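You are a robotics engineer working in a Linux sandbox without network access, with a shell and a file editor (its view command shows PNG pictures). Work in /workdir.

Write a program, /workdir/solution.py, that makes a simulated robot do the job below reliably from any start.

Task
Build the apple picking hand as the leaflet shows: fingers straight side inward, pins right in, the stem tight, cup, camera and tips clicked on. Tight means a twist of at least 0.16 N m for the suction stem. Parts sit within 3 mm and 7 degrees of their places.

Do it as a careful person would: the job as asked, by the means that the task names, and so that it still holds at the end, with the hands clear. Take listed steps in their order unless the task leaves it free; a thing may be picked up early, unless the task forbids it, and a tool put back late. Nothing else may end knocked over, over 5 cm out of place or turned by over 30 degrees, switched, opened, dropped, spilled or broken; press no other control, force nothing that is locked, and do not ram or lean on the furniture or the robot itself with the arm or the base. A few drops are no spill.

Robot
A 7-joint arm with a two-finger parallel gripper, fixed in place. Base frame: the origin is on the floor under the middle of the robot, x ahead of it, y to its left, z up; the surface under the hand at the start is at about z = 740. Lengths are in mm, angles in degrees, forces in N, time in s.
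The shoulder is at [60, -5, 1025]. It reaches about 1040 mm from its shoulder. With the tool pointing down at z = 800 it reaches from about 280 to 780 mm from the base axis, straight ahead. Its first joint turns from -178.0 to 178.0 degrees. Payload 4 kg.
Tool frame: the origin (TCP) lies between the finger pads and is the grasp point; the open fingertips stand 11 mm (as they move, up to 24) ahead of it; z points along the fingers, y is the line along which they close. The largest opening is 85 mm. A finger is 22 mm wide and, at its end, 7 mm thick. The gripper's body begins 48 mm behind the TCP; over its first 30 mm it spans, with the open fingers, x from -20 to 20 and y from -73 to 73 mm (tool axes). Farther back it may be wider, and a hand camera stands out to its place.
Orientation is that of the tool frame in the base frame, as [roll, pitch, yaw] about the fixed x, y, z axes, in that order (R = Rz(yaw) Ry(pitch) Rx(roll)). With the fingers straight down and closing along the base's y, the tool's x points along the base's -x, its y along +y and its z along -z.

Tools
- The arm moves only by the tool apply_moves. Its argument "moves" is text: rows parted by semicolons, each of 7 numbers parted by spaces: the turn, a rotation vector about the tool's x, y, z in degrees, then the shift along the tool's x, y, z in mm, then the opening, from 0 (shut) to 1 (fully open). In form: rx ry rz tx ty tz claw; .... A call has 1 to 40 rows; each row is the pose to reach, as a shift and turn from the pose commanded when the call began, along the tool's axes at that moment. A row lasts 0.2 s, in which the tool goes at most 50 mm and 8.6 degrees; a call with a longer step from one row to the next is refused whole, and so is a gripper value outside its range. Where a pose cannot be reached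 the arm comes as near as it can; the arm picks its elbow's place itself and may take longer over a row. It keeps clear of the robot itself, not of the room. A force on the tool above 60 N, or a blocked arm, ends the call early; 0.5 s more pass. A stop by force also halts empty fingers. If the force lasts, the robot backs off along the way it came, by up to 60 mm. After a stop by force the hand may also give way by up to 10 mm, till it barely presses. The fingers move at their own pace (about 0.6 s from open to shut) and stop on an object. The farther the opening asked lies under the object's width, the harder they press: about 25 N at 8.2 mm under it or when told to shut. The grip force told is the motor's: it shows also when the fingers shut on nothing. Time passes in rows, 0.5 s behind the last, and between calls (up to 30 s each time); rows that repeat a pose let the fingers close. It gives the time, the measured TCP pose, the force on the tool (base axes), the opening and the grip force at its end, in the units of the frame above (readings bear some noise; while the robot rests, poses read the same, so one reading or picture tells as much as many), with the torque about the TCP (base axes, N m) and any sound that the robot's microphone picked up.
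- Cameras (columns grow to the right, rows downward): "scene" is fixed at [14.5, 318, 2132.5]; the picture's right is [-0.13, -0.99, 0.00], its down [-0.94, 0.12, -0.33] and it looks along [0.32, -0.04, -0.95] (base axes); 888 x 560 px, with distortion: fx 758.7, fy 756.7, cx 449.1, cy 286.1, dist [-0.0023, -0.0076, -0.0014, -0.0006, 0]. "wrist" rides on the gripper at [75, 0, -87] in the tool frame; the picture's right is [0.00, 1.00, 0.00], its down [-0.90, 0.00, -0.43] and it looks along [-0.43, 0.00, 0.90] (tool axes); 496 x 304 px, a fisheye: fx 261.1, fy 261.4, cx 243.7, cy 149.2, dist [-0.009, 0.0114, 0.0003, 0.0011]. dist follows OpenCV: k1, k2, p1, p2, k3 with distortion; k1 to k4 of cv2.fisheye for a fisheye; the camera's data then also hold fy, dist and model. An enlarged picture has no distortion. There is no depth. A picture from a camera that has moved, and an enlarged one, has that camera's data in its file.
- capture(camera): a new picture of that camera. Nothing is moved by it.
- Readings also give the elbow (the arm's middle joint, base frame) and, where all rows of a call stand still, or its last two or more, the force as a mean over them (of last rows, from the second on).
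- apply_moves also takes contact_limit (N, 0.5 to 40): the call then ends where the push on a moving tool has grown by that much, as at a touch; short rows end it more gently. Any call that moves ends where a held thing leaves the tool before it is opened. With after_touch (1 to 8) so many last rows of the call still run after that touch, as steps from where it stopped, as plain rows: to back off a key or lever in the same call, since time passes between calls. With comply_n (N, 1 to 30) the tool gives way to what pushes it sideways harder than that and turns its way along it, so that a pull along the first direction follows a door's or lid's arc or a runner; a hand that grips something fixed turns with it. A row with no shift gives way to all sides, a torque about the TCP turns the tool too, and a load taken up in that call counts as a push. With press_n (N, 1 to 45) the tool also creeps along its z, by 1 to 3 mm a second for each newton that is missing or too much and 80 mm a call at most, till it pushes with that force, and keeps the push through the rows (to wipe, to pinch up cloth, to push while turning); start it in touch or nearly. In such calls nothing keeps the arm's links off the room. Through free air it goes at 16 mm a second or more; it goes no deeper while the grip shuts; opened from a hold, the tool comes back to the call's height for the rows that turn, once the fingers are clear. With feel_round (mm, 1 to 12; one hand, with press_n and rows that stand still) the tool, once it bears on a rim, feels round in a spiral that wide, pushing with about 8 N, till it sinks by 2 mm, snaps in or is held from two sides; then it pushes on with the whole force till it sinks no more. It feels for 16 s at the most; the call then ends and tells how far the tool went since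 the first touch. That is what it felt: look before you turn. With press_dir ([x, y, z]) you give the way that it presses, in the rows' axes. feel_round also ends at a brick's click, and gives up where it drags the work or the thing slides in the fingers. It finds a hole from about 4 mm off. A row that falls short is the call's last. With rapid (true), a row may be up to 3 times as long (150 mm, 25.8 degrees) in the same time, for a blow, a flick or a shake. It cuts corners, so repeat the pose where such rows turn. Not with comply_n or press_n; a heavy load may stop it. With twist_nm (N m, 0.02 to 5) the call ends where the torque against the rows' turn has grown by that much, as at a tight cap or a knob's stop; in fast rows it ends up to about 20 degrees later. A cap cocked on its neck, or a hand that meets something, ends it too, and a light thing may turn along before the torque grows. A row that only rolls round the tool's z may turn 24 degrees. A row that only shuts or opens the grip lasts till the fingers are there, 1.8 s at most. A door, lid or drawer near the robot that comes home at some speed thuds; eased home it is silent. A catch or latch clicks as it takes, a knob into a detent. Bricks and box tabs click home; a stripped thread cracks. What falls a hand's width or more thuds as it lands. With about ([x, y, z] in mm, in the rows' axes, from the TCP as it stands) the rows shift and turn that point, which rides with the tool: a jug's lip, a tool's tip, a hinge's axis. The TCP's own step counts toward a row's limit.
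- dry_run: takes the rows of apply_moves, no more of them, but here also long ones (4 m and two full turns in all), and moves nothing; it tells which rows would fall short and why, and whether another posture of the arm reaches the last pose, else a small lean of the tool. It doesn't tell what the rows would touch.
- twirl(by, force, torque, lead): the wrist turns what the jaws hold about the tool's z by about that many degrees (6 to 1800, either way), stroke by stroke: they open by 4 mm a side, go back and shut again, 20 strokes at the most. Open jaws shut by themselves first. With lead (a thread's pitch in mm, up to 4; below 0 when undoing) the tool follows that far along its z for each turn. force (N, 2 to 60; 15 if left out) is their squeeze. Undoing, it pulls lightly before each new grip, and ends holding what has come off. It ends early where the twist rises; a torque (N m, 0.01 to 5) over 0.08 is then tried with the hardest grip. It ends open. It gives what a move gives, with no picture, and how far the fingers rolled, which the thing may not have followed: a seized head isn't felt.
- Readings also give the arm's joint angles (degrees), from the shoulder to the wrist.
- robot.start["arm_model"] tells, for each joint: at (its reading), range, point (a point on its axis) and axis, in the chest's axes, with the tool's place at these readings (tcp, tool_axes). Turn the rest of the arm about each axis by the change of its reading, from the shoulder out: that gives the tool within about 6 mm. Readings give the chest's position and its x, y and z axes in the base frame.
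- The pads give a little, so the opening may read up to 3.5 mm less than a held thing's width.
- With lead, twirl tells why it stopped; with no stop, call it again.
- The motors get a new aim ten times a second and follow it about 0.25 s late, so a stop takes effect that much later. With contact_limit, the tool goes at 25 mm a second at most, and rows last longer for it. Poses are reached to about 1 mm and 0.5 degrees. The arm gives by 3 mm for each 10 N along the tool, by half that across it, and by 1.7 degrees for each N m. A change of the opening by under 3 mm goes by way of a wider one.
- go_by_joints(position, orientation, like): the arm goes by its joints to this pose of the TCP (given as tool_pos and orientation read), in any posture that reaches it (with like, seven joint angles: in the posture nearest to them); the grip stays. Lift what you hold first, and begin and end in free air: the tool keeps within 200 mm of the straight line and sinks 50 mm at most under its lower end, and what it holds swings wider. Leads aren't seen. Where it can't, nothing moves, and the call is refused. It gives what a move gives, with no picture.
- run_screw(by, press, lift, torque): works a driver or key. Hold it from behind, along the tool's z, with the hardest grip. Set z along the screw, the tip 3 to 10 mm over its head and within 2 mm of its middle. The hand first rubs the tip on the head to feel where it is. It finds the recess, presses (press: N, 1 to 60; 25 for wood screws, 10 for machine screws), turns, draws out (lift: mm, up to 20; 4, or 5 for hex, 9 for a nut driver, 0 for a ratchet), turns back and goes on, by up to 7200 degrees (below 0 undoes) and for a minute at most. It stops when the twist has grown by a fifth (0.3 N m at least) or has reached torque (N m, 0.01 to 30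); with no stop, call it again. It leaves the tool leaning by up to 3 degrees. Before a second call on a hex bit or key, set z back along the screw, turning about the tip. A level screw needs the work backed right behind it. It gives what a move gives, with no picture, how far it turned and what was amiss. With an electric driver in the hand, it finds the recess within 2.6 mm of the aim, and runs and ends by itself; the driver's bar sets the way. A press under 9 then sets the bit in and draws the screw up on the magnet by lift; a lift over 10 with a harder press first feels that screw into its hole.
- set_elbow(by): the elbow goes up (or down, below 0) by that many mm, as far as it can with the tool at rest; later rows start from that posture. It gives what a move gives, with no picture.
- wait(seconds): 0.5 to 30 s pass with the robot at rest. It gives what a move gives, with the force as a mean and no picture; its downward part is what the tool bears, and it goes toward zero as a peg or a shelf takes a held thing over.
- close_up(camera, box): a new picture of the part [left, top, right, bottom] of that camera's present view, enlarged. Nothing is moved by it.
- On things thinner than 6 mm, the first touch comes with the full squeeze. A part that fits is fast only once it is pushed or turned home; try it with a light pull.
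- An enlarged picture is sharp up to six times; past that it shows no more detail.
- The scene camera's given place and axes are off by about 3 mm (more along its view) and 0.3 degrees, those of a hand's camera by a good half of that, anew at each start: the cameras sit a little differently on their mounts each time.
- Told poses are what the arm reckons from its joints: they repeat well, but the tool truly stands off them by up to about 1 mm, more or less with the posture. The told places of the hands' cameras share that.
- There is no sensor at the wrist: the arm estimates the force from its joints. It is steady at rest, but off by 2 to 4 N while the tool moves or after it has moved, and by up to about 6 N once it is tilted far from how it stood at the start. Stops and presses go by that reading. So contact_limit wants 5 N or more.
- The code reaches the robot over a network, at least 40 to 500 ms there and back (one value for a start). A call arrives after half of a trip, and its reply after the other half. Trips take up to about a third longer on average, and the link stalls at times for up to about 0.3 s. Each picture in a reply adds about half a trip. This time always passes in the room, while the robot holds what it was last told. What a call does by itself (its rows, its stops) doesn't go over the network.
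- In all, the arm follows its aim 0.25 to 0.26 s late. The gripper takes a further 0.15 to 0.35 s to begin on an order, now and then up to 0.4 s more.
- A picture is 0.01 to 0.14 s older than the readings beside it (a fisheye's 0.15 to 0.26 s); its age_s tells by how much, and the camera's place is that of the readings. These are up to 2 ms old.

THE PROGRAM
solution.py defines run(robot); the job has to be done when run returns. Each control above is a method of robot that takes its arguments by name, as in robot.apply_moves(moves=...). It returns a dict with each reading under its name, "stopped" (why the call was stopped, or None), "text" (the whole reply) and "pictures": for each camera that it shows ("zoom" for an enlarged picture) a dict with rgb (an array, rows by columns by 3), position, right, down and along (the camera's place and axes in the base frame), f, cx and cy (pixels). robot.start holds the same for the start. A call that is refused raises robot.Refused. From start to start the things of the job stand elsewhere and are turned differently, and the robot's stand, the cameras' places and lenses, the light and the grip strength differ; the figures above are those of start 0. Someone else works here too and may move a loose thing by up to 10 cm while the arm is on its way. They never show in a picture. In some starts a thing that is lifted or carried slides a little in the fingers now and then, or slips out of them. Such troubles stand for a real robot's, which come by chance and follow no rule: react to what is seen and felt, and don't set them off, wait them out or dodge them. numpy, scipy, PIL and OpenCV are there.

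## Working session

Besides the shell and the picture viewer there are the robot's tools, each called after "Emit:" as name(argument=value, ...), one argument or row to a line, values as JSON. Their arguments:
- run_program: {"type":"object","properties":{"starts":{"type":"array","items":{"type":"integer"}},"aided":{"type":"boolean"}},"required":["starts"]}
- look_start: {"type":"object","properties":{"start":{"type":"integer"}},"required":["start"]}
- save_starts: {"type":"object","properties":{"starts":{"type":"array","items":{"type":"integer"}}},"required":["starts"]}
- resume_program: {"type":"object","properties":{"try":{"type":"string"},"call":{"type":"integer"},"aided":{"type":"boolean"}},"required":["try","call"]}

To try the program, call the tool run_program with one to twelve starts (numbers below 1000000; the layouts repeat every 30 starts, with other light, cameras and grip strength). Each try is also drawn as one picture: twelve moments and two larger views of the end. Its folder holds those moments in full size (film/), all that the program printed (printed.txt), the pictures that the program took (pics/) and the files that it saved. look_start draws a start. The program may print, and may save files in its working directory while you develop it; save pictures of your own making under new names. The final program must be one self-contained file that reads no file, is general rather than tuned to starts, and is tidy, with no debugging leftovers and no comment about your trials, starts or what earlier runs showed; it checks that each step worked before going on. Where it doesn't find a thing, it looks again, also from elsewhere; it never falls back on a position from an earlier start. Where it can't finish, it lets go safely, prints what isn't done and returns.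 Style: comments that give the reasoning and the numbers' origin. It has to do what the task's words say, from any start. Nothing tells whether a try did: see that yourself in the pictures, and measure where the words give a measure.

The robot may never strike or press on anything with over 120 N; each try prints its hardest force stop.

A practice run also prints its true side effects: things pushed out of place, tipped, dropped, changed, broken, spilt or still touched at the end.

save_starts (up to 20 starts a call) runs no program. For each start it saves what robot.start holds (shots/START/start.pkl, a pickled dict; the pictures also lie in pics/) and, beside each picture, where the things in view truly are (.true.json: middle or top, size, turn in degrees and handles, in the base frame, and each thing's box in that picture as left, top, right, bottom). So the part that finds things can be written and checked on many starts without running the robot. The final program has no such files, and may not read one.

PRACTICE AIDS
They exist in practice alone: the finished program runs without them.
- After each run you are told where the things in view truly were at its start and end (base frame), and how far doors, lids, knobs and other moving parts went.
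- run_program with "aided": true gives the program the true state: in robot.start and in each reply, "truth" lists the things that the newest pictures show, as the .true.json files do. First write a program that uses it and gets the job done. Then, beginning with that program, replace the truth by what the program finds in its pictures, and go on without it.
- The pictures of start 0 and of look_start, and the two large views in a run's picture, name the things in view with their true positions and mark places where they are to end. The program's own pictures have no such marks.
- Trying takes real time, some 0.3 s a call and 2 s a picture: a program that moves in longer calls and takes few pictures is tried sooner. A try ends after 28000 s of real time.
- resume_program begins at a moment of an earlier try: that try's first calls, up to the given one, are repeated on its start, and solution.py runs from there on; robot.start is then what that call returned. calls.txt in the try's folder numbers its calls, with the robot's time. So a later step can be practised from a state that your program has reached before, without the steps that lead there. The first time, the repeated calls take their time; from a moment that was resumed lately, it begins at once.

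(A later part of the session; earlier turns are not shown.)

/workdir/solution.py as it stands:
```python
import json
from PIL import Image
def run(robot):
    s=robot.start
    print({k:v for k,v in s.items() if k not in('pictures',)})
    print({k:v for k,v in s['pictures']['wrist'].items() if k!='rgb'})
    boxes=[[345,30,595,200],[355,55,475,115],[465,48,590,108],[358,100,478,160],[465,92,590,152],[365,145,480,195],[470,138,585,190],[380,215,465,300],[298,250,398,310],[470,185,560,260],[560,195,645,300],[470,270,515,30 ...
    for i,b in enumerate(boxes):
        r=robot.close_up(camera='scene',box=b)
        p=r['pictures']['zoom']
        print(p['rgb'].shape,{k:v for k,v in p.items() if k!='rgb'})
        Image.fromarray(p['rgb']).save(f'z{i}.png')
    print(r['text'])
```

View /workdir/pics/m.png

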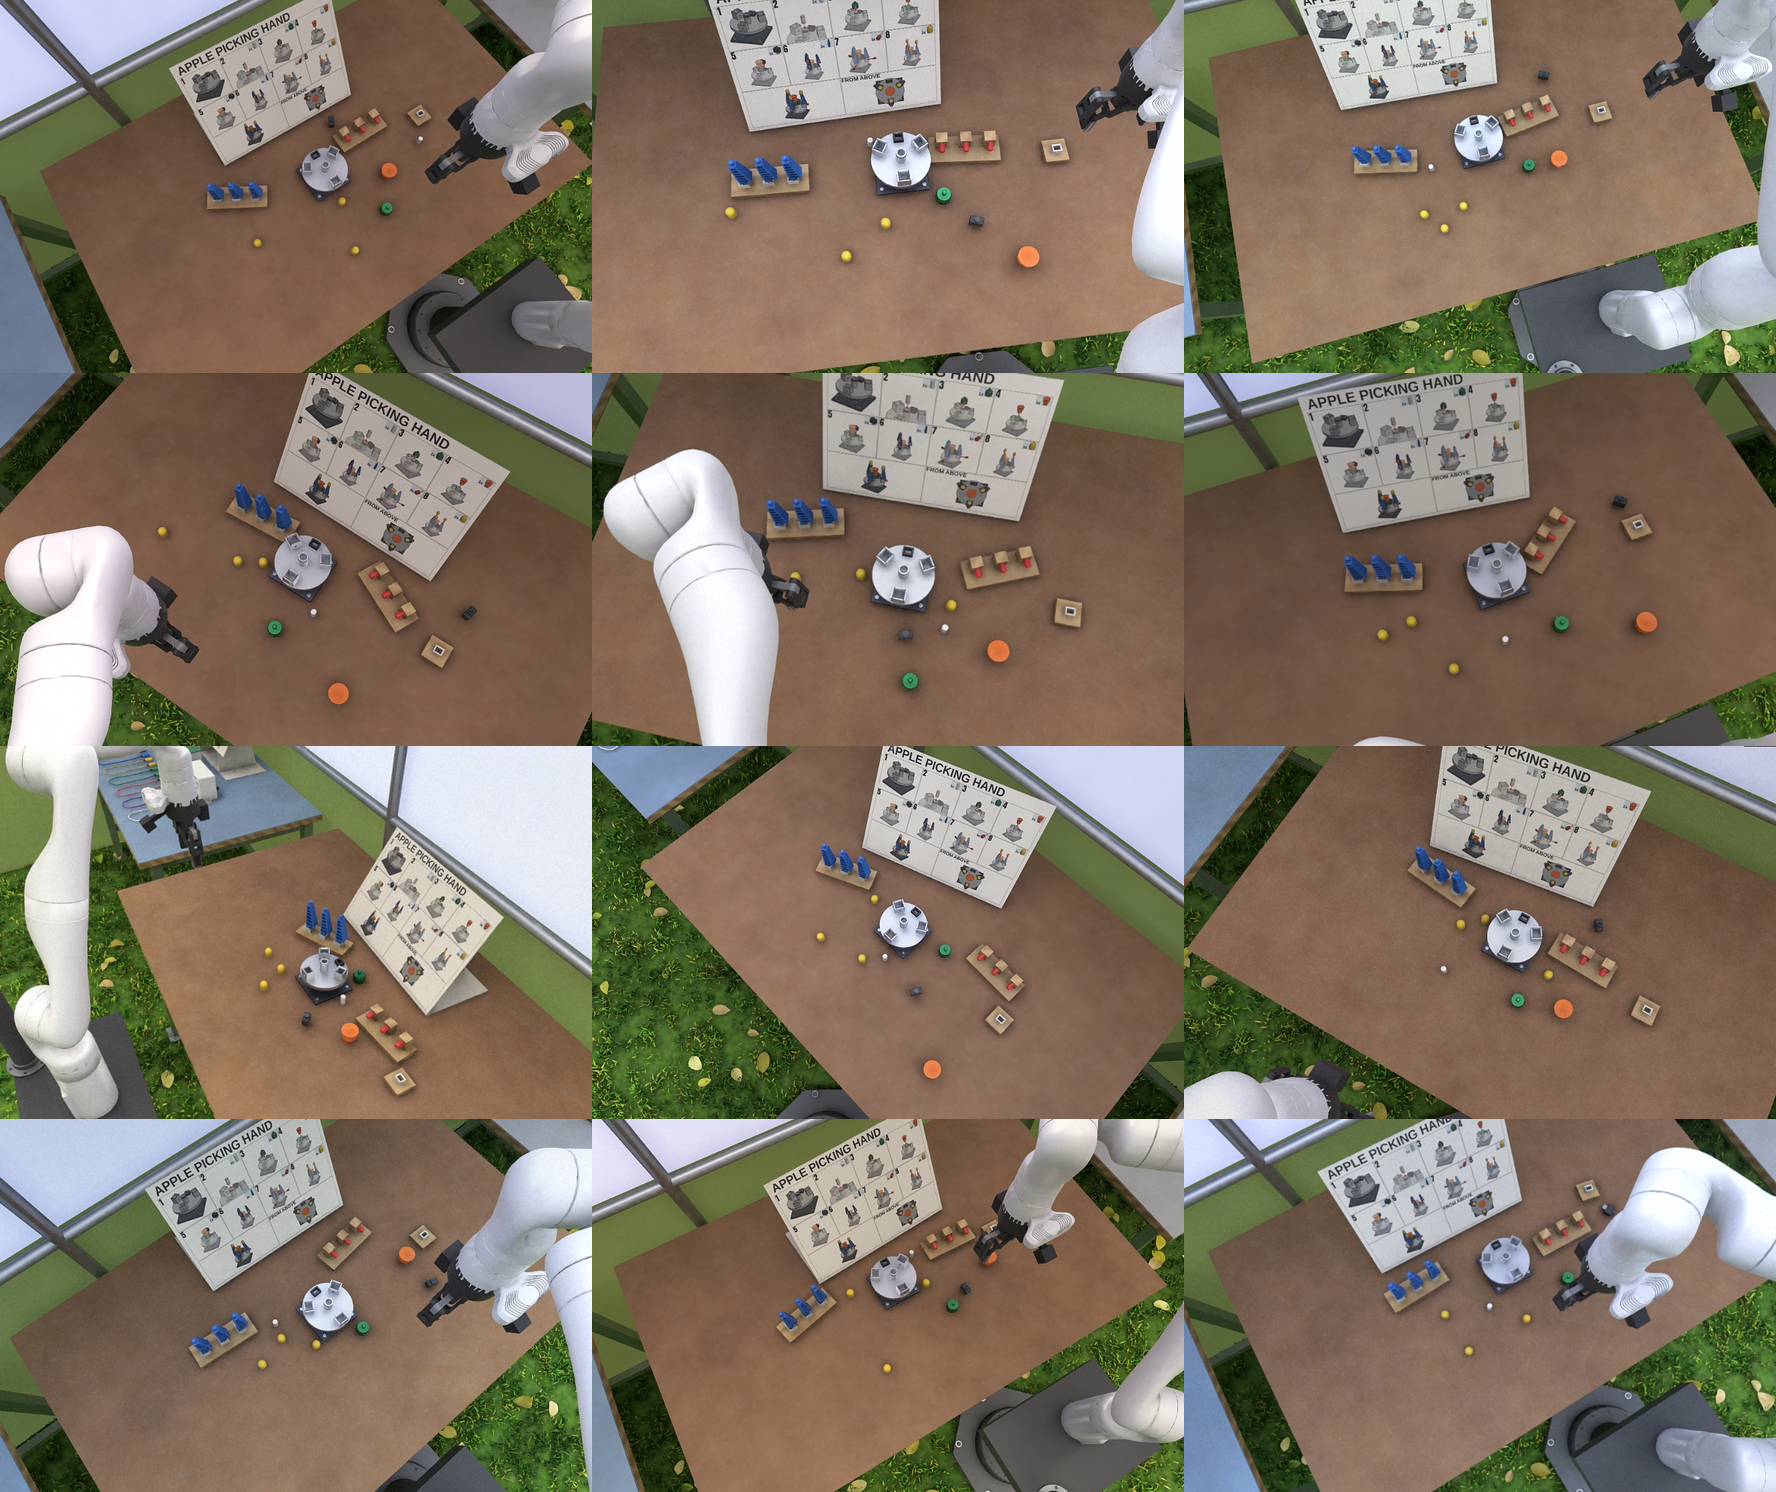

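```bash
cd /workdir; python3 - <<'E'
import json,numpy as np
for i in range(15):
    t=json.load(open(f'shots/{i}/pics/000_scene.true.json'))['things']
    print(i,' | '.join(f"{x['name'].split()[-1][:3]} {x['centre'][0]:.0f},{x['centre'][1]:.0f},{x['centre'][2]:.0f} y{x['yaw']:.0f}" for x in t))
    print('    ',sorted(set((x['name'].split()[-1][:3],tuple(x['size']),x['tilt'],tuple(x['foot_top_z'])) for x in t)) if i<4 else '')
c=json.load(open('runs/001_start0/pics/008_zoom.json'));print(c)
def bp(u,v,z):
    d=np.array(c['along'])+np.array(c['right'])*(u-c['cx'])/c['f']+np.array(c['down'])*(v-c['cy'])/c['f']
    return np.array(c['position'])+d*(z-c['position'][2])/d[2]
for p in [(425,256,780),(217,256,780),(634,256,780),(267,503,746),(638,457,746)]: print(bp(*p))
E
```

```text
0 fin 519,498,805 y-92 | pin 586,164,774 y-61 | fin 517,448,805 y-92 | pin 610,120,774 y-61 | fin 515,398,805 y-92 | pin 634,76,774 y-61 | fil 492,-91,753 y-81 | tip 455,357,752 y74 | tip 349,472,752 y50 | tip 444,593,752 y154 | ste 476,182,758 y55 | cup 452,13,759 y34 | mod 615,-27,757 y41 | hol 550,-20,752 y-90 | hol 606,118,762 y-61
     [('cup', (40.0, 40.0, 38.0), 0, (740.0, 778.0)), ('fil', (12.0, 12.0, 26.0), 0, (740.0, 766.0)), ('fin', (27.0, 22.0, 106.0), 0, (752.0, 858.0)), ('hol', (50.0, 50.0, 24.0), 0, (740.0, 764.0)), ('hol', (150.0, 60.0, 44.0), 0, (740.0, 784.0)), ('mod', (28.0, 16.0, 35.0), 0, (740.0, 775.0)), ('pin', (13.0, 13.0, 43.0), 94, (766.0, 781.0)), ('ste', (31.0, 31.0, 36.0), 0, (740.0, 776.0)), ('tip', (19.0, 19.0, 24.0), 0, (740.0, 763.0))]
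1 fin 745,477,805 y-121 | pin 708,101,774 y-90 | fin 720,434,805 y-121 | pin 708,51,774 y-90 | fin 694,391,805 y-121 | pin 708,1,774 y-90 | fil 588,-69,753 y170 | tip 561,213,752 y62 | tip 436,259,752 y105 | tip 588,458,752 y-95 | ste 479,128,758 y-105 | cup 558,65,759 y-101 | mod 767,106,757 y-29
     [('cup', (40.0, 40.0, 38.0), 0, (740.0, 778.0)), ('fil', (12.0, 12.0, 26.0), 0, (740.0, 766.0)), ('fin', (27.0, 22.0, 106.0), 0, (752.0, 858.0)), ('mod', (28.0, 16.0, 35.0), 0, (740.0, 775.0)), ('pin', (13.0, 13.0, 43.0), 94, (766.0, 781.0)), ('ste', (31.0, 31.0, 36.0), 0, (740.0, 776.0)), ('tip', (19.0, 19.0, 24.0), 0, (740.0, 763.0))]
2 fin 602,525,805 y-91 | pin 635,120,774 y-95 | fin 601,475,805 y-91 | pin 631,70,774 y-95 | fin 600,425,805 y-91 | pin 628,20,774 y-95 | fil 662,267,753 y174 | tip 482,255,752 y5 | tip 424,339,752 y79 | tip 541,563,752 y-104 | ste 525,131,758 y95 | cup 376,-8,759 y108 | mod 462,75,757 y-109 | hol 600,-120,752 y-90 | hol 627,71,762 y-95
     [('cup', (40.0, 40.0, 38.0), 0, (740.0, 778.0)), ('fil', (12.0, 12.0, 26.0), 0, (740.0, 766.0)), ('fin', (27.0, 22.0, 106.0), 0, (752.0, 858.0)), ('hol', (50.0, 50.0, 24.0), 0, (740.0, 764.0)), ('hol', (150.0, 60.0, 44.0), 0, (740.0, 784.0)), ('mod', (28.0, 16.0, 35.0), 0, (740.0, 775.0)), ('pin', (13.0, 13.0, 43.0), 94, (766.0, 781.0)), ('ste', (31.0, 31.0, 36.0), 0, (740.0, 776.0)), ('tip', (19.0, 19.0, 24.0), 0, (740.0, 763.0))]
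3 fin 576,495,805 y-103 | pin 586,116,774 y-82 | fin 564,446,805 y-103 | pin 593,67,774 y-82 | fin 553,397,805 y-103 | pin 600,17,774 y-82 | fil 517,344,753 y-1 | tip 401,291,752 y78 | tip 359,350,752 y110 | tip 406,389,752 y-84 | ste 457,104,758 y-34 | cup 450,30,759 y-99 | mod 685,-5,757 y-116 | hol 550,-120,752 y-90 | hol 588,66,762 y-82
     [('cup', (40.0, 40.0, 38.0), 0, (740.0, 778.0)), ('fil', (12.0, 12.0, 26.0), 0, (740.0, 766.0)), ('fin', (27.0, 22.0, 106.0), 0, (752.0, 858.0)), ('hol', (50.0, 50.0, 24.0), 0, (740.0, 764.0)), ('hol', (150.0, 60.0, 44.0), 0, (740.0, 784.0)), ('mod', (28.0, 16.0, 35.0), 0, (740.0, 775.0)), ('pin', (13.0, 13.0, 43.0), 94, (766.0, 781.0)), ('ste', (31.0, 31.0, 36.0), 0, (740.0, 776.0)), ('tip', (19.0, 19.0, 24.0), 0, (740.0, 763.0))]
4 fin 699,395,805 y-86 | pin 724,68,774 y-117 | fin 702,345,805 y-86 | pin 702,23,774 y-117 | fin 706,296,805 y-86 | pin 679,-21,774 y-117 | fil 578,137,753 y-164 | tip 613,290,752 y-177 | tip 586,338,752 y-164 | tip 550,517,752 y90 | ste 506,185,758 y79 | cup 464,6,759 y85 | mod 754,-137,757 y-14
     
5 fin 620,375,805 y-75 | pin 599,-28,774 y-67 | fin 633,327,805 y-75 | pin 619,-73,774 y-67 | fin 646,278,805 y-75 | pin 639,-119,774 y-67 | fil 469,12,753 y55 | tip 519,8,752 y39 | tip 546,196,752 y-19 | tip 513,322,752 y172 | ste 358,59,758 y23 | cup 443,-91,759 y-119 | mod 441,84,757 y105 | hol 631,333,754 y-75
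     
6 fin 647,421,805 y-109 | pin 564,69,774 y-54 | fin 630,373,805 y-109 | pin 594,29,774 y-54 | fin 614,326,805 y-109 | pin 623,-11,774 y-54 | fil 417,193,753 y91 | tip 401,307,752 y-35 | tip 521,355,752 y19 | tip 515,417,752 y26 | ste 407,76,758 y88 | cup 346,-78,759 y46 | mod 615,-160,757 y-133
     
7 fin 716,243,805 y-65 | pin 695,-101,774 y-84 | fin 738,198,805 y-65 | pin 701,-151,774 y-84 | fin 759,153,805 y-65 | pin 706,-201,774 y-84 | fil 661,-18,753 y-83 | tip 570,223,752 y123 | tip 508,119,752 y-90 | tip 573,150,752 y-47 | ste 738,28,758 y-90 | cup 615,-120,759 y-80 | mod 549,-34,757 y43
     
8 fin 831,-82,805 y-111 | pin 571,-478,774 y-138 | fin 812,-128,805 y-111 | pin 534,-512,774 y-138 | fin 794,-175,805 y-111 | pin 497,-545,774 y-138 | fil 568,-229,753 y177 | tip 566,-171,752 y106 | tip 624,-62,752 y-45 | tip 731,-201,752 y171 | ste 585,-382,758 y81 | cup 294,-339,759 y64 | mod 478,-306,757 y103 | hol 410,-509,752 y-135
     
9 fin 706,474,805 y-97 | pin 695,101,774 y-93 | fin 700,424,805 y-97 | pin 692,51,774 y-93 | fin 694,375,805 y-97 | pin 689,1,774 y-93 | fil 514,315,753 y143 | tip 618,104,752 y-12 | tip 665,291,752 y175 | tip 626,335,752 y-76 | ste 532,138,758 y160 | cup 561,43,759 y-79 | mod 774,55,757 y-144
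     
10 fin 706,194,805 y-95 | pin 712,-196,774 y-83 | fin 702,144,805 y-95 | pin 719,-245,774 y-83 | fin 698,94,805 y-95 | pin 725,-295,774 y-83 | fil 655,28,753 y-26 | tip 617,39,752 y50 | tip 552,-17,752 y110 | tip 596,114,752 y-80 | ste 512,-129,758 y44 | cup 585,-338,759 y-62 | mod 491,-340,757 y70 | hol 714,-246,762 y-83 | hol 600,-420,752 y-90
     
11 fin 626,495,805 y-76 | pin 644,60,774 y-92 | fin 638,447,805 y-76 | pin 642,10,774 y-92 | fin 651,398,805 y-76 | pin 640,-40,774 y-92 | fil 650,123,753 y68 | tip 556,133,752 y-77 | tip 633,325,752 y-3 | tip 407,341,752 y-124 | ste 464,109,758 y176 | cup 529,-49,759 y-86 | mod 486,54,757 y1 | hol 637,11,762 y-92 | hol 600,-120,752 y-90 | lea 814,182,873 y-85
     
12 fin 715,375,805 y-88 | pin 655,-15,774 y-91 | fin 717,325,805 y-88 | pin 654,-65,774 y-91 | fin 719,275,805 y-88 | pin 653,-115,774 y-91 | fil 576,200,753 y108 | tip 504,136,752 y164 | tip 617,305,752 y-175 | tip 508,300,752 y-105 | ste 538,-8,758 y-28 | cup 399,-104,759 y54 | mod 644,-212,748 y-62 | hol 649,-65,762 y-91
     
13 fin 661,373,805 y-60 | pin 698,66,774 y-87 | fin 685,330,805 y-60 | pin 701,16,774 y-87 | fin 710,286,805 y-60 | pin 704,-34,774 y-87 | fil 638,87,753 y72 | tip 565,216,752 y99 | tip 458,179,752 y77 | tip 457,248,752 y-13 | ste 448,48,758 y56 | cup 547,27,759 y-96 | mod 613,-217,757 y149 | hol 696,16,762 y-87 | hol 650,-170,752 y-90
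     
14 fin 697,412,805 y-99 | pin 595,4,774 y-68 | fin 689,363,805 y-99 | pin 613,-42,774 y-68 | fin 681,314,805 y-99 | pin 632,-88,774 y-68 | fil 692,36,753 y173 | tip 425,219,752 y-6 | tip 441,271,752 y7 | tip 415,322,752 y63 | ste 481,-24,758 y29 | cup 483,-116,759 y130 | mod 705,-33,757 y106 | hol 600,-220,752 y-90 | hol 609,-44,762 y-68
     
{'position': [14.5, 318.0, 2132.5], 'right': [-0.1288, -0.9917, 0.0], 'down': [-0.9376, 0.1218, -0.3256], 'along': [0.3229, -0.0419, -0.9455], 'f': 5007.5, 'cx': 619.4, 'cy': 470.0, 'age_s': 0.027}
[548.72772768 305.50603842 780.        ]
[556.49507879 365.31102363 780.        ]
[540.92303354 245.41352924 780.        ]
[491.15635863 359.98072313 746.        ]
[491.30111161 250.63138571 746.        ]
```

View /workdir/runs/001_start0/film.png

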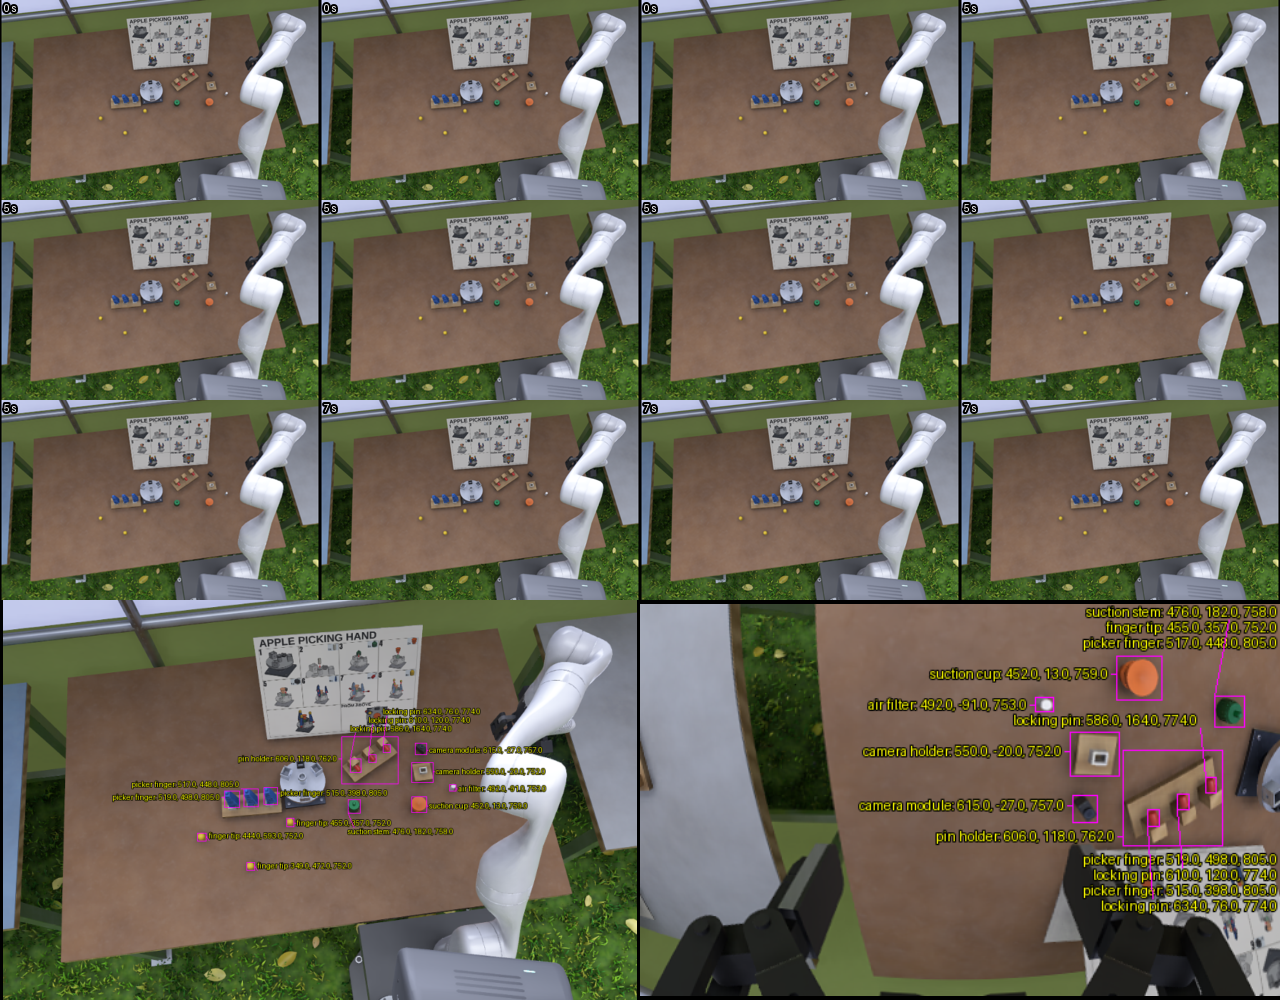

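```bash
cd /workdir; python3 - <<'E'
import json,numpy as np
for i in range(15):
    t=json.load(open(f'shots/{i}/pics/000_scene.true.json'))['things']
    for x in t:
        if x['tilt'] not in (0,94) or 'lea' in x['name'] or (x['name'].endswith('holder') and x['name'] not in('pin holder','camera holder')): print(i,x)
E
mkdir -p dev
cat > dev/base.py <<'E'
import numpy as np, pickle, json
from scipy.spatial.transform import Rotation as Rot
from PIL import Image
def Rz(a): return Rot.from_euler('z',a,degrees=True).as_matrix()
def Ry(a): return Rot.from_euler('y',a,degrees=True).as_matrix()
def Rx(a): return Rot.from_euler('x',a,degrees=True).as_matrix()
DOWN=np.diag([-1.,1,-1])
class Arm:
    def __init__(s,robot):
        s.r=robot; s.take(robot.start); s.claw=min(1,robot.start['grip_width']/85); s.n=0
    def take(s,r):
        s.last=r; s.p=np.array(r['tool_pos']); s.R=Rot.from_euler('xyz',r['orientation'],degrees=True).as_matrix(); return r
    def rows(s,p,R,step=40,astep=8,hold=0):
        d=s.R.T@(np.array(p)-s.p); w=Rot.from_matrix(s.R.T@R).as_rotvec(degrees=True)
        n=max(1,int(np.ceil(max(np.linalg.norm(d)/step,np.linalg.norm(w)/astep))))
        return [np.r_[w*k/n,d*k/n,s.claw] for k in list(range(1,n+1))+[n]*hold]
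    def send(s,rows,**k):
        return s.take(s.r.apply_moves(moves=';'.join(' '.join('%.3f'%x for x in r) for r in rows),**k))
    def go(s,p,R=None,step=40,astep=8,hold=0,**k):
        R=s.R if R is None else R
        r=s.send(s.rows(p,R,step,astep,hold),**k)
        print('go t%.0f'%r['time_s'],np.round(p,1),'err',np.round(s.p-p,2),np.round(Rot.from_matrix(s.R@R.T).as_rotvec(degrees=True),2),r['joint angles'],r['ft_force'],r['stopped'])
        return r
    def zoom(s,name,box):
        r=s.r.close_up(camera='wrist',box=box); p=r['pictures']['zoom']
        d=dict(p); d['tp']=s.p; d['tR']=s.R; d['q']=s.last['joint angles']
        pickle.dump(d,open(name+'.pkl','wb')); Image.fromarray(p['rgb']).save(name+'.png')
        return p
CAM=np.array([75,0,-87.]); ALONG=np.array([-0.43,0,0.9]); ALONG/=np.linalg.norm(ALONG)
def view(a,name,T,yaw,tilt,dist,half=60):
    R=Rz(yaw)@Ry(-tilt)@DOWN
    p=np.array(T)-R@(CAM+ALONG*dist)
    a.go(p,R,hold=2)
    a.zoom(name,[244-half*1.63,149-half,244+half*1.63,149+half])
E
cat dev/base.py > solution.py; cat >> solution.py <<'E'
def run(robot):
    a=Arm(robot)
    r=a.go([500,200,1000],DOWN); print(r['text']); print(r.keys(), r['pictures'].keys())
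    P=[548,305,795]
    for yaw in (0,45,90,135):
        view(a,f'palm{yaw}',P,yaw,0,230,80)
    a.go([500,250,950],DOWN)
    view(a,'palm_t30',P,10,30,230,80)
    view(a,'palm_t-25',P,10,-25,230,80)
    a.go([500,250,950],DOWN)
    view(a,'fing_t30',[517,448,810],0,35,260,70)
    view(a,'fing_0',[517,448,810],0,0,260,80)
    view(a,'fing_80',[517,448,810],80,0,260,80)
    a.go([450,250,950],DOWN)
    view(a,'tip_t35',[455,357,752],0,35,200,30)
    view(a,'stem_t35',[476,182,758],0,35,200,40)
    a.go([450,150,950],DOWN)
    view(a,'pin_0',[606,118,774],29,0,220,70)
    view(a,'pin_90',[606,118,774],119,20,240,70)
    a.go([450,50,950],DOWN)
    view(a,'cup_t35',[452,13,759],0,35,200,45)
    a.go([450,50,950],DOWN)
    view(a,'cam_t35',[615,-27,757],-10,35,230,35)
    view(a,'fil_t35',[492,-91,753],-10,35,230,30)
    print(robot.close_up(camera='wrist',box=[0,0,496,304])['text'])
E
```

```text
5 {'name': 'finger holder', 'centre': [631.0, 333.0, 754.0], 'size': [160.0, 60.0, 28.0], 'yaw': -75.0, 'tilt': 0, 'foot_top_z': [740.0, 768.0], 'box': [261, 203, 379, 251]}
11 {'name': 'leaflet', 'centre': [814.0, 182.0, 873.0], 'size': [420.0, 193.0, 265.0], 'yaw': -85.0, 'tilt': 0, 'foot_top_z': [740.0, 1005.0], 'box': [257, -3, 526, 247]}
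12 {'name': 'camera module', 'centre': [644.0, -212.0, 748.0], 'size': [28.0, 16.0, 35.0], 'yaw': -62.0, 'tilt': 90, 'foot_top_z': [740.0, 756.0], 'box': [626, 127, 648, 147]}
```

Emit:
run_program(
  starts=[0],
)

```text
start 0: the program ran to its end; ended at 63 s after 40 calls; force stops 0; side effects: none; picture: runs/003_start0/film.png
truly, at the start (base frame, mm): picker finger middle [519.0, 498.0, 805.0], turned -92.0 degrees; locking pin middle [586.0, 164.0, 774.0], turned -61.0 degrees; picker finger middle [517.0, 448.0, 805.0], turned -92.0 degrees; locking pin middle [610.0, 120.0, 774.0], turned -61.0 degrees; picker finger middle [515.0, 398.0, 805.0], turned -92.0 degrees; locking pin middle [634.0, 76.0, 774.0], turned -61.0 degrees; air filter middle [492.0, -91.0, 753.0], turned -81.0 degrees; finger tip middle [455.0, 357.0, 752.0], turned 74.0 degrees; finger tip middle [349.0, 472.0, 752.0], turned 50.0 degrees; finger tip middle [444.0, 593.0, 752.0], turned 154.0 degrees; suction stem middle [476.0, 182.0, 758.0], turned 55.0 degrees; suction cup middle [452.0, 13.0, 759.0], turned 34.0 degrees; camera module middle [615.0, -27.0, 757.0], turned 41.0 degrees; camera holder middle [550.0, -20.0, 752.0], turned -90.0 degrees; pin holder middle [606.0, 118.0, 762.0], turned -61.0 degrees
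truly, at the end (base frame, mm): picker finger middle [519.0, 498.0, 805.0], turned -92.0 degrees; locking pin middle [586.0, 164.0, 774.0], turned -61.0 degrees; picker finger middle [517.0, 448.0, 805.0], turned -92.0 degrees; locking pin middle [610.0, 120.0, 774.0], turned -61.0 degrees; picker finger middle [515.0, 398.0, 805.0], turned -92.0 degrees; locking pin middle [634.0, 76.0, 774.0], turned -61.0 degrees; air filter middle [492.0, -91.0, 753.0], turned -81.0 degrees; finger tip middle [455.0, 357.0, 752.0], turned 74.0 degrees; finger tip middle [349.0, 472.0, 752.0], turned 50.0 degrees; finger tip middle [444.0, 593.0, 752.0], turned 154.0 degrees; suction stem middle [476.0, 182.0, 758.0], turned 55.0 degrees; suction cup middle [452.0, 13.0, 759.0], turned 34.0 degrees; camera module middle [615.0, -27.0, 757.0], turned 41.0 degrees; camera holder middle [550.0, -20.0, 752.0], turned -90.0 degrees; pin holder middle [606.0, 118.0, 762.0], turned -61.0 degrees; leaflet middle [794.0, 180.0, 873.0], turned -93.0 degrees
rr [-0.1 -0.7  0. ] [ 0.2 -0.3  0.2] [69.1, 52.5, 83.2, 84.6, -52.3, 87.7, -167.4] [-1.1, 0.1, -0.6] None
go t21 [468.1 290.9 887.3] err [-0.45 -0.5  -0.21] [-0.1   0.08 -0.05] [96.6, 54.5, 86.6, 119.6, -77.7, 45.0, -143.3] [-0.9, -0.2, -0.4] None
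go t24 [576.6 310.  914.4] err [-17.21  -3.84  -4.74] [ 1.62 -7.94  0.33] [47.3, 71.3, 84.5, 40.7, -72.3, 117.5, -175.2] [-1.0, 1.2, -0.7] None
go t26 [500 250 950] err [0.  0.  0.6] [ 0.1 -0.  -0.2] [69.5, 58.6, 92.1, 84.1, -59.0, 94.9, -163.6] [-2.0, 0.1, -0.8] None
go t28 [402.  448.  909.6] err [ 25.64 -52.1    9.67] [-0.19  8.9   0.1 ] [94.4, 92.0, 128.9, 99.1, -87.6, 102.7, -175.3] [-0.9, -0.7, -1.7] None
go t30 [479.9 448.  957.6] err [-46.51 -47.3  -33.6 ] [ 2.00e-02 -2.28e+01  5.70e-01] [92.2, 89.3, 127.3, 95.3, -87.2, 104.3, -175.3] [-0.9, 0.8, 0.1] None
go t33 [510.6 411.5 957.6] err [ 0.34 -0.38  0.3 ] [ 0.1  -0.02 -0.1 ] [68.8, 63.9, 88.0, 56.0, -67.1, 102.7, -110.7] [-0.6, 0.6, -1.4] None
go t36 [450 250 950] err [ 0.1  0.2 -0.5] [-0.  -0.   0.1] [76.6, 62.4, 102.1, 93.1, -61.4, 99.2, -158.1] [-1.1, 0.1, 0.2] None
go t39 [392.2 357.  822.1] err [-0.5   1.3  -0.32] [0.16 0.3  0.11] [112.5, 92.1, 105.4, 119.1, -88.7, 70.0, -172.6] [-0.6, -0.4, 0.3] None
go t42 [413.2 182.  828.1] err [-0.4  -0.5   0.28] [ 0.08 -0.2  -0.14] [95.8, 86.3, 108.2, 143.9, -100.1, 74.9, -128.4] [-0.8, 0.5, -1.2] None
go t44 [450 150 950] err [0.3 0.3 0.7] [-0.3  0.  -0. ] [69.9, 59.0, 103.4, 101.4, -56.6, 95.2, -143.1] [-0.7, 0.2, -1.1] None
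go t46 [588.6 108.4 885.5] err [ 0.45  0.22 -1.21] [-0.09 -0.05  0.1 ] [48.2, 64.6, 86.2, 82.1, -64.3, 89.9, -117.8] [-1.0, 0.5, -0.4] None
go t50 [640.4  55.9 886. ] err [-0.65 -0.05  0.2 ] [ 0.31  0.06 -0.03] [18.5, 62.1, 60.7, 57.6, -61.7, 100.8, -32.0] [-0.6, 0.9, -1.2] None
go t54 [450  50 950] err [-0.1  0.3  0.2] [-0.1 -0.1 -0.2] [58.6, 58.2, 105.8, 106.2, -55.1, 94.2, -126.7] [-0.2, 1.1, -1.4] None
go t56 [389.2  13.  829.1] err [18.3  10.6  36.38] [ 0.08 10.4   0.15] [64.9, 55.3, 105.5, 145.2, -83.7, 67.5, -91.0] [-0.8, 1.1, 0.0] None
go t58 [450  50 950] err [0.8 0.4 0.6] [-0.5  0.1 -0.2] [59.5, 54.9, 102.4, 105.8, -52.7, 90.4, -129.7] [-1.1, -0.4, -1.2] None
go t60 [527.4 -11.6 841.9] err [-0.33  0.86 -1.08] [ 0.24 -0.04  0.27] [55.0, 62.2, 87.1, 136.2, -109.7, 59.6, -95.7] [-0.5, -0.3, 0.3] None
go t63 [404.4 -75.6 837.9] err [71.77 37.96  2.22] [0.26 0.06 0.07] [44.9, 42.8, 69.7, 145.0, -122.1, 44.1, -68.7] [-1.7, 0.1, 0.1] None
0.50 times; it has an f, cx and cy of its own
```

```bash
cd /workdir; head -c 2500 runs/003_start0/printed.txt; cat > dev/mont.py <<'E'
import sys
from PIL import Image, ImageDraw
def mont(files,out,cols=2,w=888):
    ims=[Image.open(f).convert('RGB') for f in files]
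    h=max(int(w*i.size[1]/i.size[0]) for i in ims)
    W=Image.new('RGB',(cols*w,h*((len(ims)+cols-1)//cols)))
    for k,i in enumerate(ims):
        i=i.resize((w,int(w*i.size[1]/i.size[0])),Image.LANCZOS)
        ImageDraw.Draw(i).text((3,3),'/'.join(files[k].split('/')[-3:]),fill=(255,255,0))
        W.paste(i,(k%cols*w,k//cols*h))
    W.save(out)
if __name__=='__main__':
    mont(sys.argv[3:],'/workdir/pics/m.png',int(sys.argv[1]),int(sys.argv[2]))
E
cd runs/003_start0; python3 ../../dev/mont.py 2 888 palm0.png palm90.png palm_t30.png palm135.png
```

```text
go t3 [ 500  200 1000] err [ 0.9 -1.3  0.4] [-0.  -0.1 -0. ] [61.2, 36.4, 65.4, 83.1, -33.1, 81.4, -175.2] [-0.8, -0.2, -0.2] None
time_s: 3.4
tool_pos: [500.9, 198.7, 1000.4]
orientation: [-180.0, 0.1, 180.0]
ft_force: [-0.8, -0.2, -0.2]
moment: [0.0, -0.17, 0.01]
grip_width: 85.2
finger_force: 0.0
joint angles: [61.2, 36.4, 65.4, 83.1, -33.1, 81.4, -175.2]
elbow: [190.1, 218.1, 1360.2]
joints allow a turn about the tool's z of: [20.0, -360.0]
chest position: [0.1, 0.1, 1024.7]
chest axes: [[1.0, 0.0, 0.0], [0.0, 1.0, 0.0], [0.0, 0.0, 1.0]]
dict_keys(['stopped', 'text', 'time_s', 'tool_pos', 'orientation', 'ft_force', 'moment', 'grip_width', 'finger_force', 'joint angles', 'elbow', "joints allow a turn about the tool's z of", 'chest position', 'chest axes', 'pictures']) dict_keys([])
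go t6 [523.8 305.  915.5] err [-1.25  1.2   0.17] [-0.  -0.1 -0. ] [67.1, 57.6, 77.5, 76.0, -55.6, 87.2, -175.6] [0.1, -0.2, 0.6] None
go t9 [530.9 287.9 915.5] err [ 0.18 -0.72 -0.23] [0.14 0.14 0.2 ] [63.3, 53.1, 69.2, 76.6, -49.2, 82.3, -131.5] [-1.7, 0.0, -1.1] None
go t12 [548.  280.8 915.5] err [0.4  0.55 0.37] [ 0.   0.2 -0.4] [57.8, 50.4, 59.6, 73.2, -42.6, 79.3, -91.0] [-0.7, 0.5, 0.4] None
go t14 [565.1 287.9 915.5] err [-0.18  0.08 -0.33] [-0.21 -0.07  0.1 ] [52.7, 49.0, 49.4, 68.7, -35.8, 77.3, -51.2] [-0.4, 0.4, -0.9] None
go t19 [500 250 950] err [-0.1 -0.7  0. ] [ 0.2 -0.3  0.2] [69.1, 52.5, 83.2, 84.6, -52.3, 87.7, -167.4] [-1.1, 0.1, -0.6] None
go t21 [468.1 290.9 887.3] err [-0.45 -0.5  -0.21] [-0.1   0.08 -0.05] [96.6, 54.5, 86.6, 119.6, -77.7, 45.0, -143.3] [-0.9, -0.2, -0.4] None
go t24 [576.6 310.  914.4] err [-17.21  -3.84  -4.74] [ 1.62 -7.94  0.33] [47.3, 71.3, 84.5, 40.7, -72.3, 117.5, -175.2] [-1.0, 1.2, -0.7] None
go t26 [500 250 950] err [0.  0.  0.6] [ 0.1 -0.  -0.2] [69.5, 58.6, 92.1, 84.1, -59.0, 94.9, -163.6] [-2.0, 0.1, -0.8] None
go t28 [402.  448.  909.6] err [ 25.64 -52.1    9.67] [-0.19  8.9   0.1 ] [94.4, 92.0, 128.9, 99.1, -87.6, 102.7, -175.3] [-0.9, -0.7, -1.7] None
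go t30 [479.9 448.  957.6] err [-46.51 -47.3  -33.6 ] [ 2.00e-02 -2.28e+01  5.70e-01] [92.2, 89.3, 127.3, 95.3, -87.2, 104.3, -175.3] [-0.9, 0.8, 0.1] None
go t33 [510.6 411.5 957.6] err [ 0.34 -0.38  0.3 ] [ 0.1  -0.02 -0.1 ] [68.8, 63.9, 88.0, 56.0, -67.1, 102.7, -110.7] [-0.6, 0.6, -1.4] None
go t36 [450 250 950] err [ 0.1  0.2 -0.5] [-0.  -0.   0.1] [76.6, 62.4, 102.1, 93.1, -61.4, 99.2, -158.1] [-1.1, 0.1, 0.2] None
go t39 [392.2 357.  822.1] err [-0.5   1.3  -0.32] [
```

View /workdir/pics/m.png

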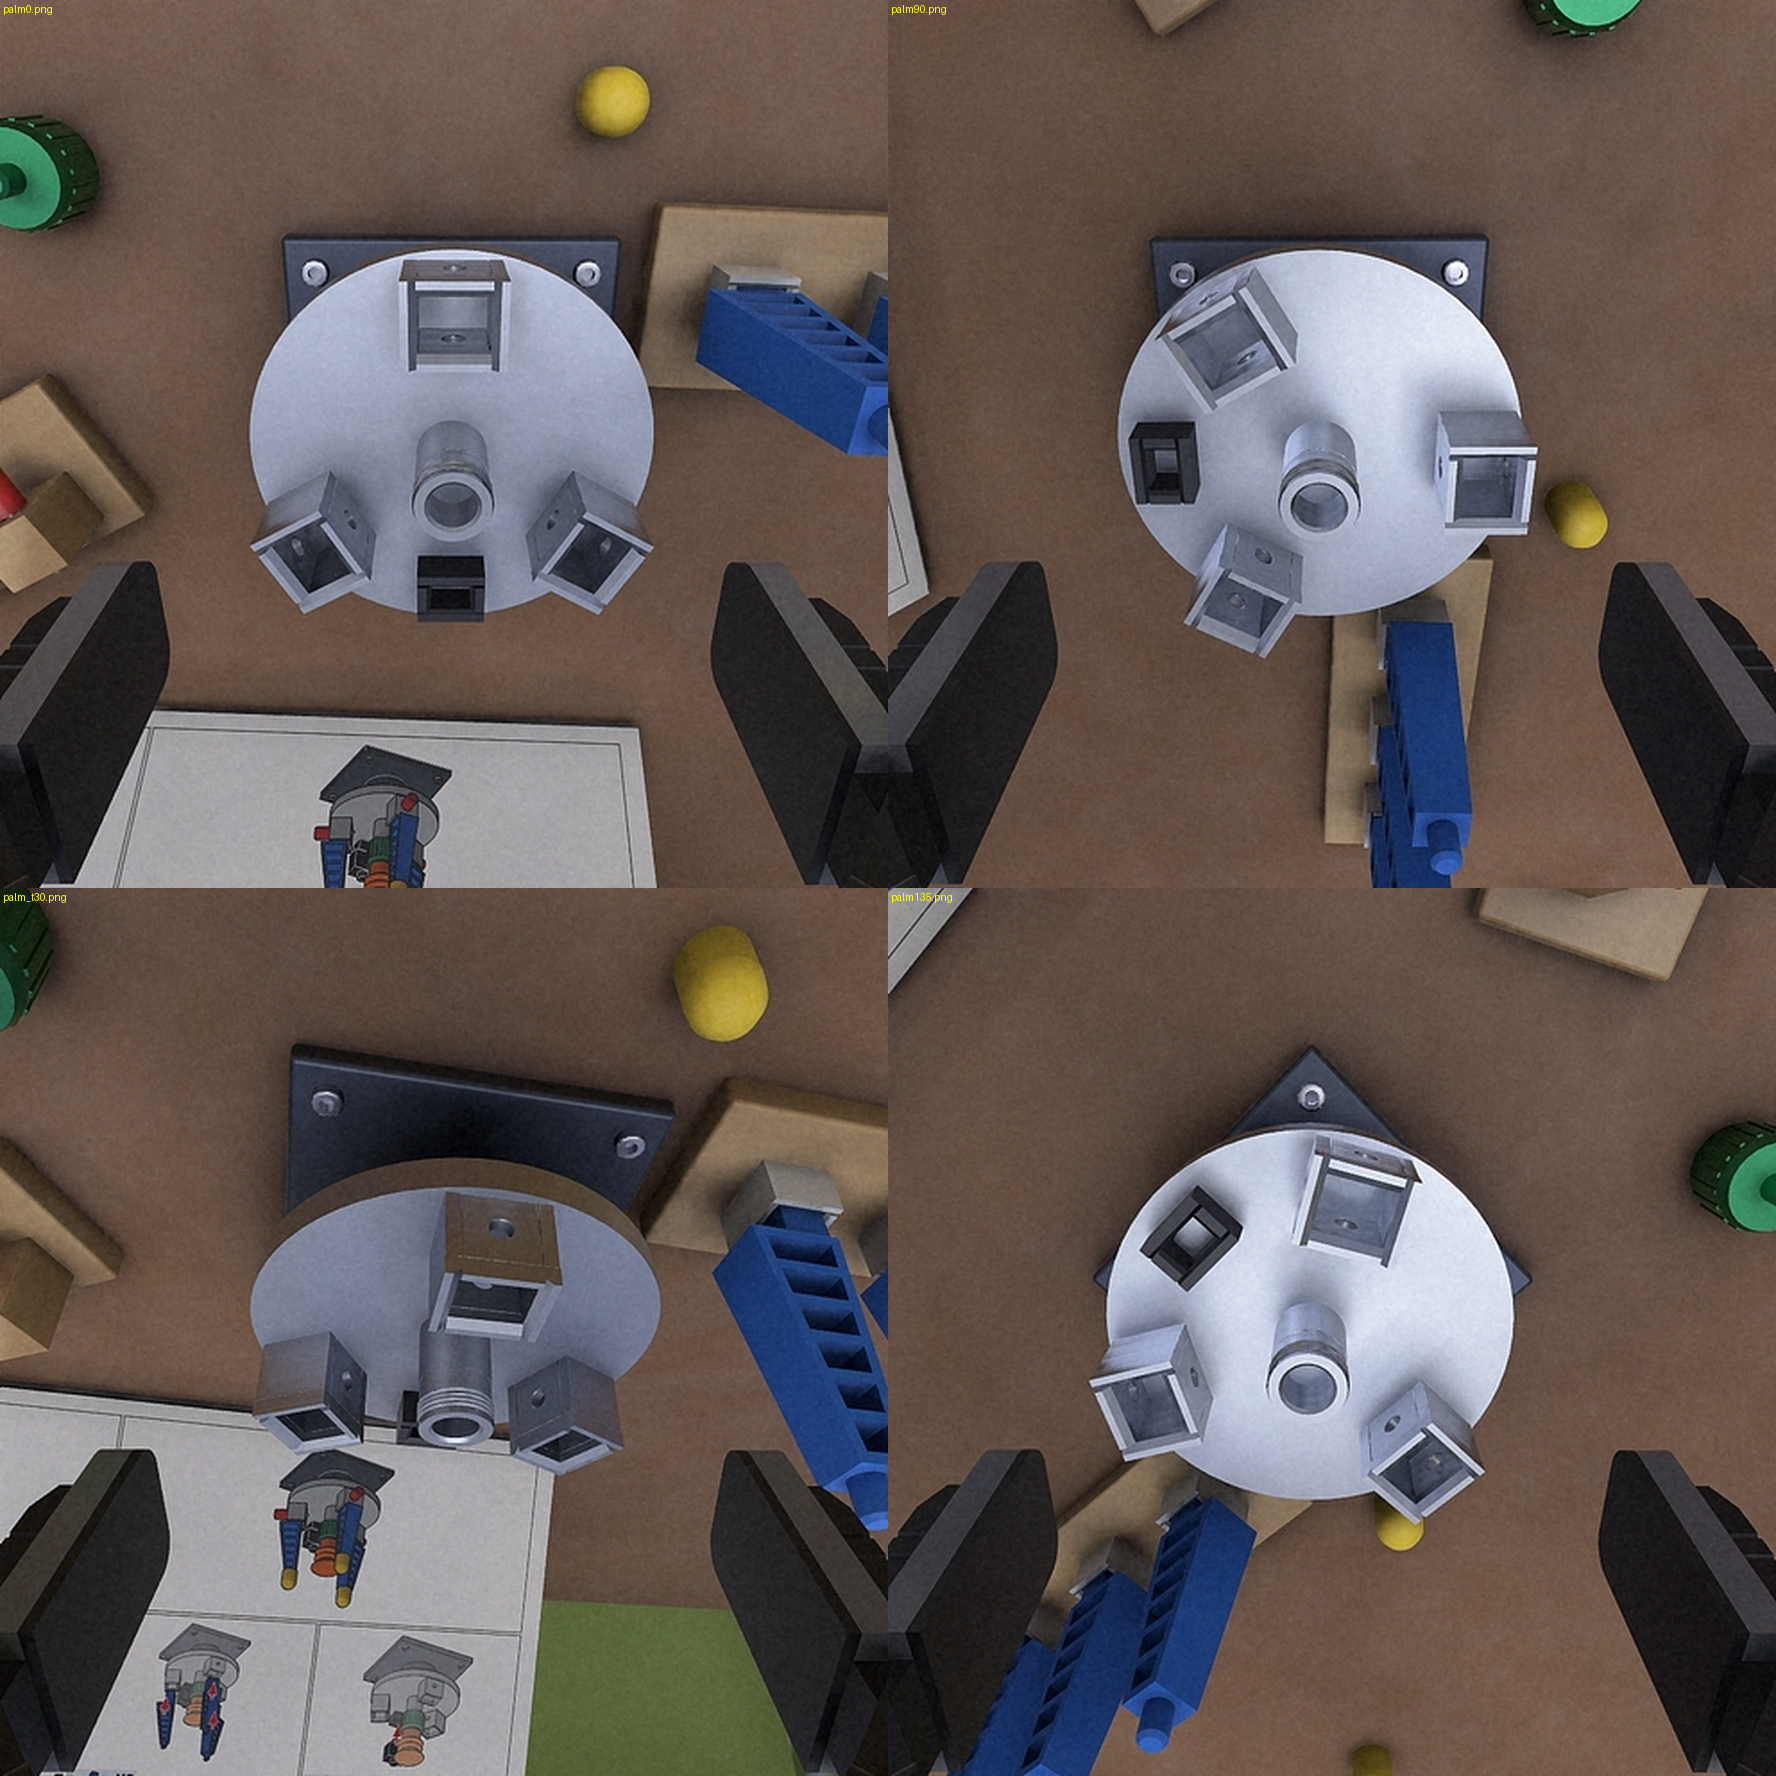

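```bash
cd /workdir/runs/003_start0; python3 ../../dev/mont.py 3 600 fing_t30.png fing_80.png tip_t35.png stem_t35.png pin_0.png pin_90.png cup_t35.png cam_t35.png fil_t35.png; python3 -c "
import pickle
for n in ['palm0','tip_t35']:
    d=pickle.load(open(n+'.pkl','rb')); print({k:v for k,v in d.items() if k!='rgb'},d['rgb'].shape)"; ls pics | tail -3; cat pics/$(ls pics | tail -2 | head -1)
```

```text
{'position': array([ 448.4,  305.6, 1002.3]), 'right': array([-6.e-04,  1.e+00,  6.e-04]), 'down': array([9.019e-01, 4.000e-04, 4.319e-01]), 'along': array([ 4.319e-01,  8.000e-04, -9.019e-01]), 'f': 437.4, 'cx': 247.2, 'cy': 248.2, 'age_s': 0.198, 'tp': array([522.6, 306.2, 915.7]), 'tR': array([[-9.99998477e-01,  1.22678421e-16,  1.74532837e-03],
       [ 1.22464493e-16,  1.00000000e+00, -1.22678421e-16],
       [-1.74532837e-03, -1.22464493e-16, -9.99998477e-01]]), 'q': [67.1, 57.6, 77.5, 76.0, -55.6, 87.2, -175.6]} (496, 496, 3)
{'position': array([281. , 357.3, 850.1]), 'right': array([-0.0036,  1.    ,  0.0041]), 'down': array([ 0.4964, -0.0018,  0.8681]), 'along': array([ 0.8681,  0.0052, -0.4964]), 'f': 1302.7, 'cx': 246.2, 'cy': 249.1, 'age_s': 0.211, 'tp': array([391.7, 358.3, 821.8]), 'tR': array([[-8.22144041e-01, -1.98715637e-03,  5.69276055e-01],
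       [-1.00830802e-16,  9.99993908e-01,  3.49065142e-03],
       [-5.69279523e-01,  2.86981826e-03, -8.22139032e-01]]), 'q': [112.5, 92.1, 105.4, 119.1, -88.7, 70.0, -172.6]} (496, 496, 3)
049_zoom.png
050_zoom.json
050_zoom.png
{"position": [367.5, -19.0, 868.2], "right": [0.1729, 0.985, 0.0046], "down": [0.4867, -0.0895, 0.8689], "along": [0.8563, -0.148, -0.4949], "f": 130.9, "cx": 215.0, "cy": 215.0, "age_s": 0.204}
```

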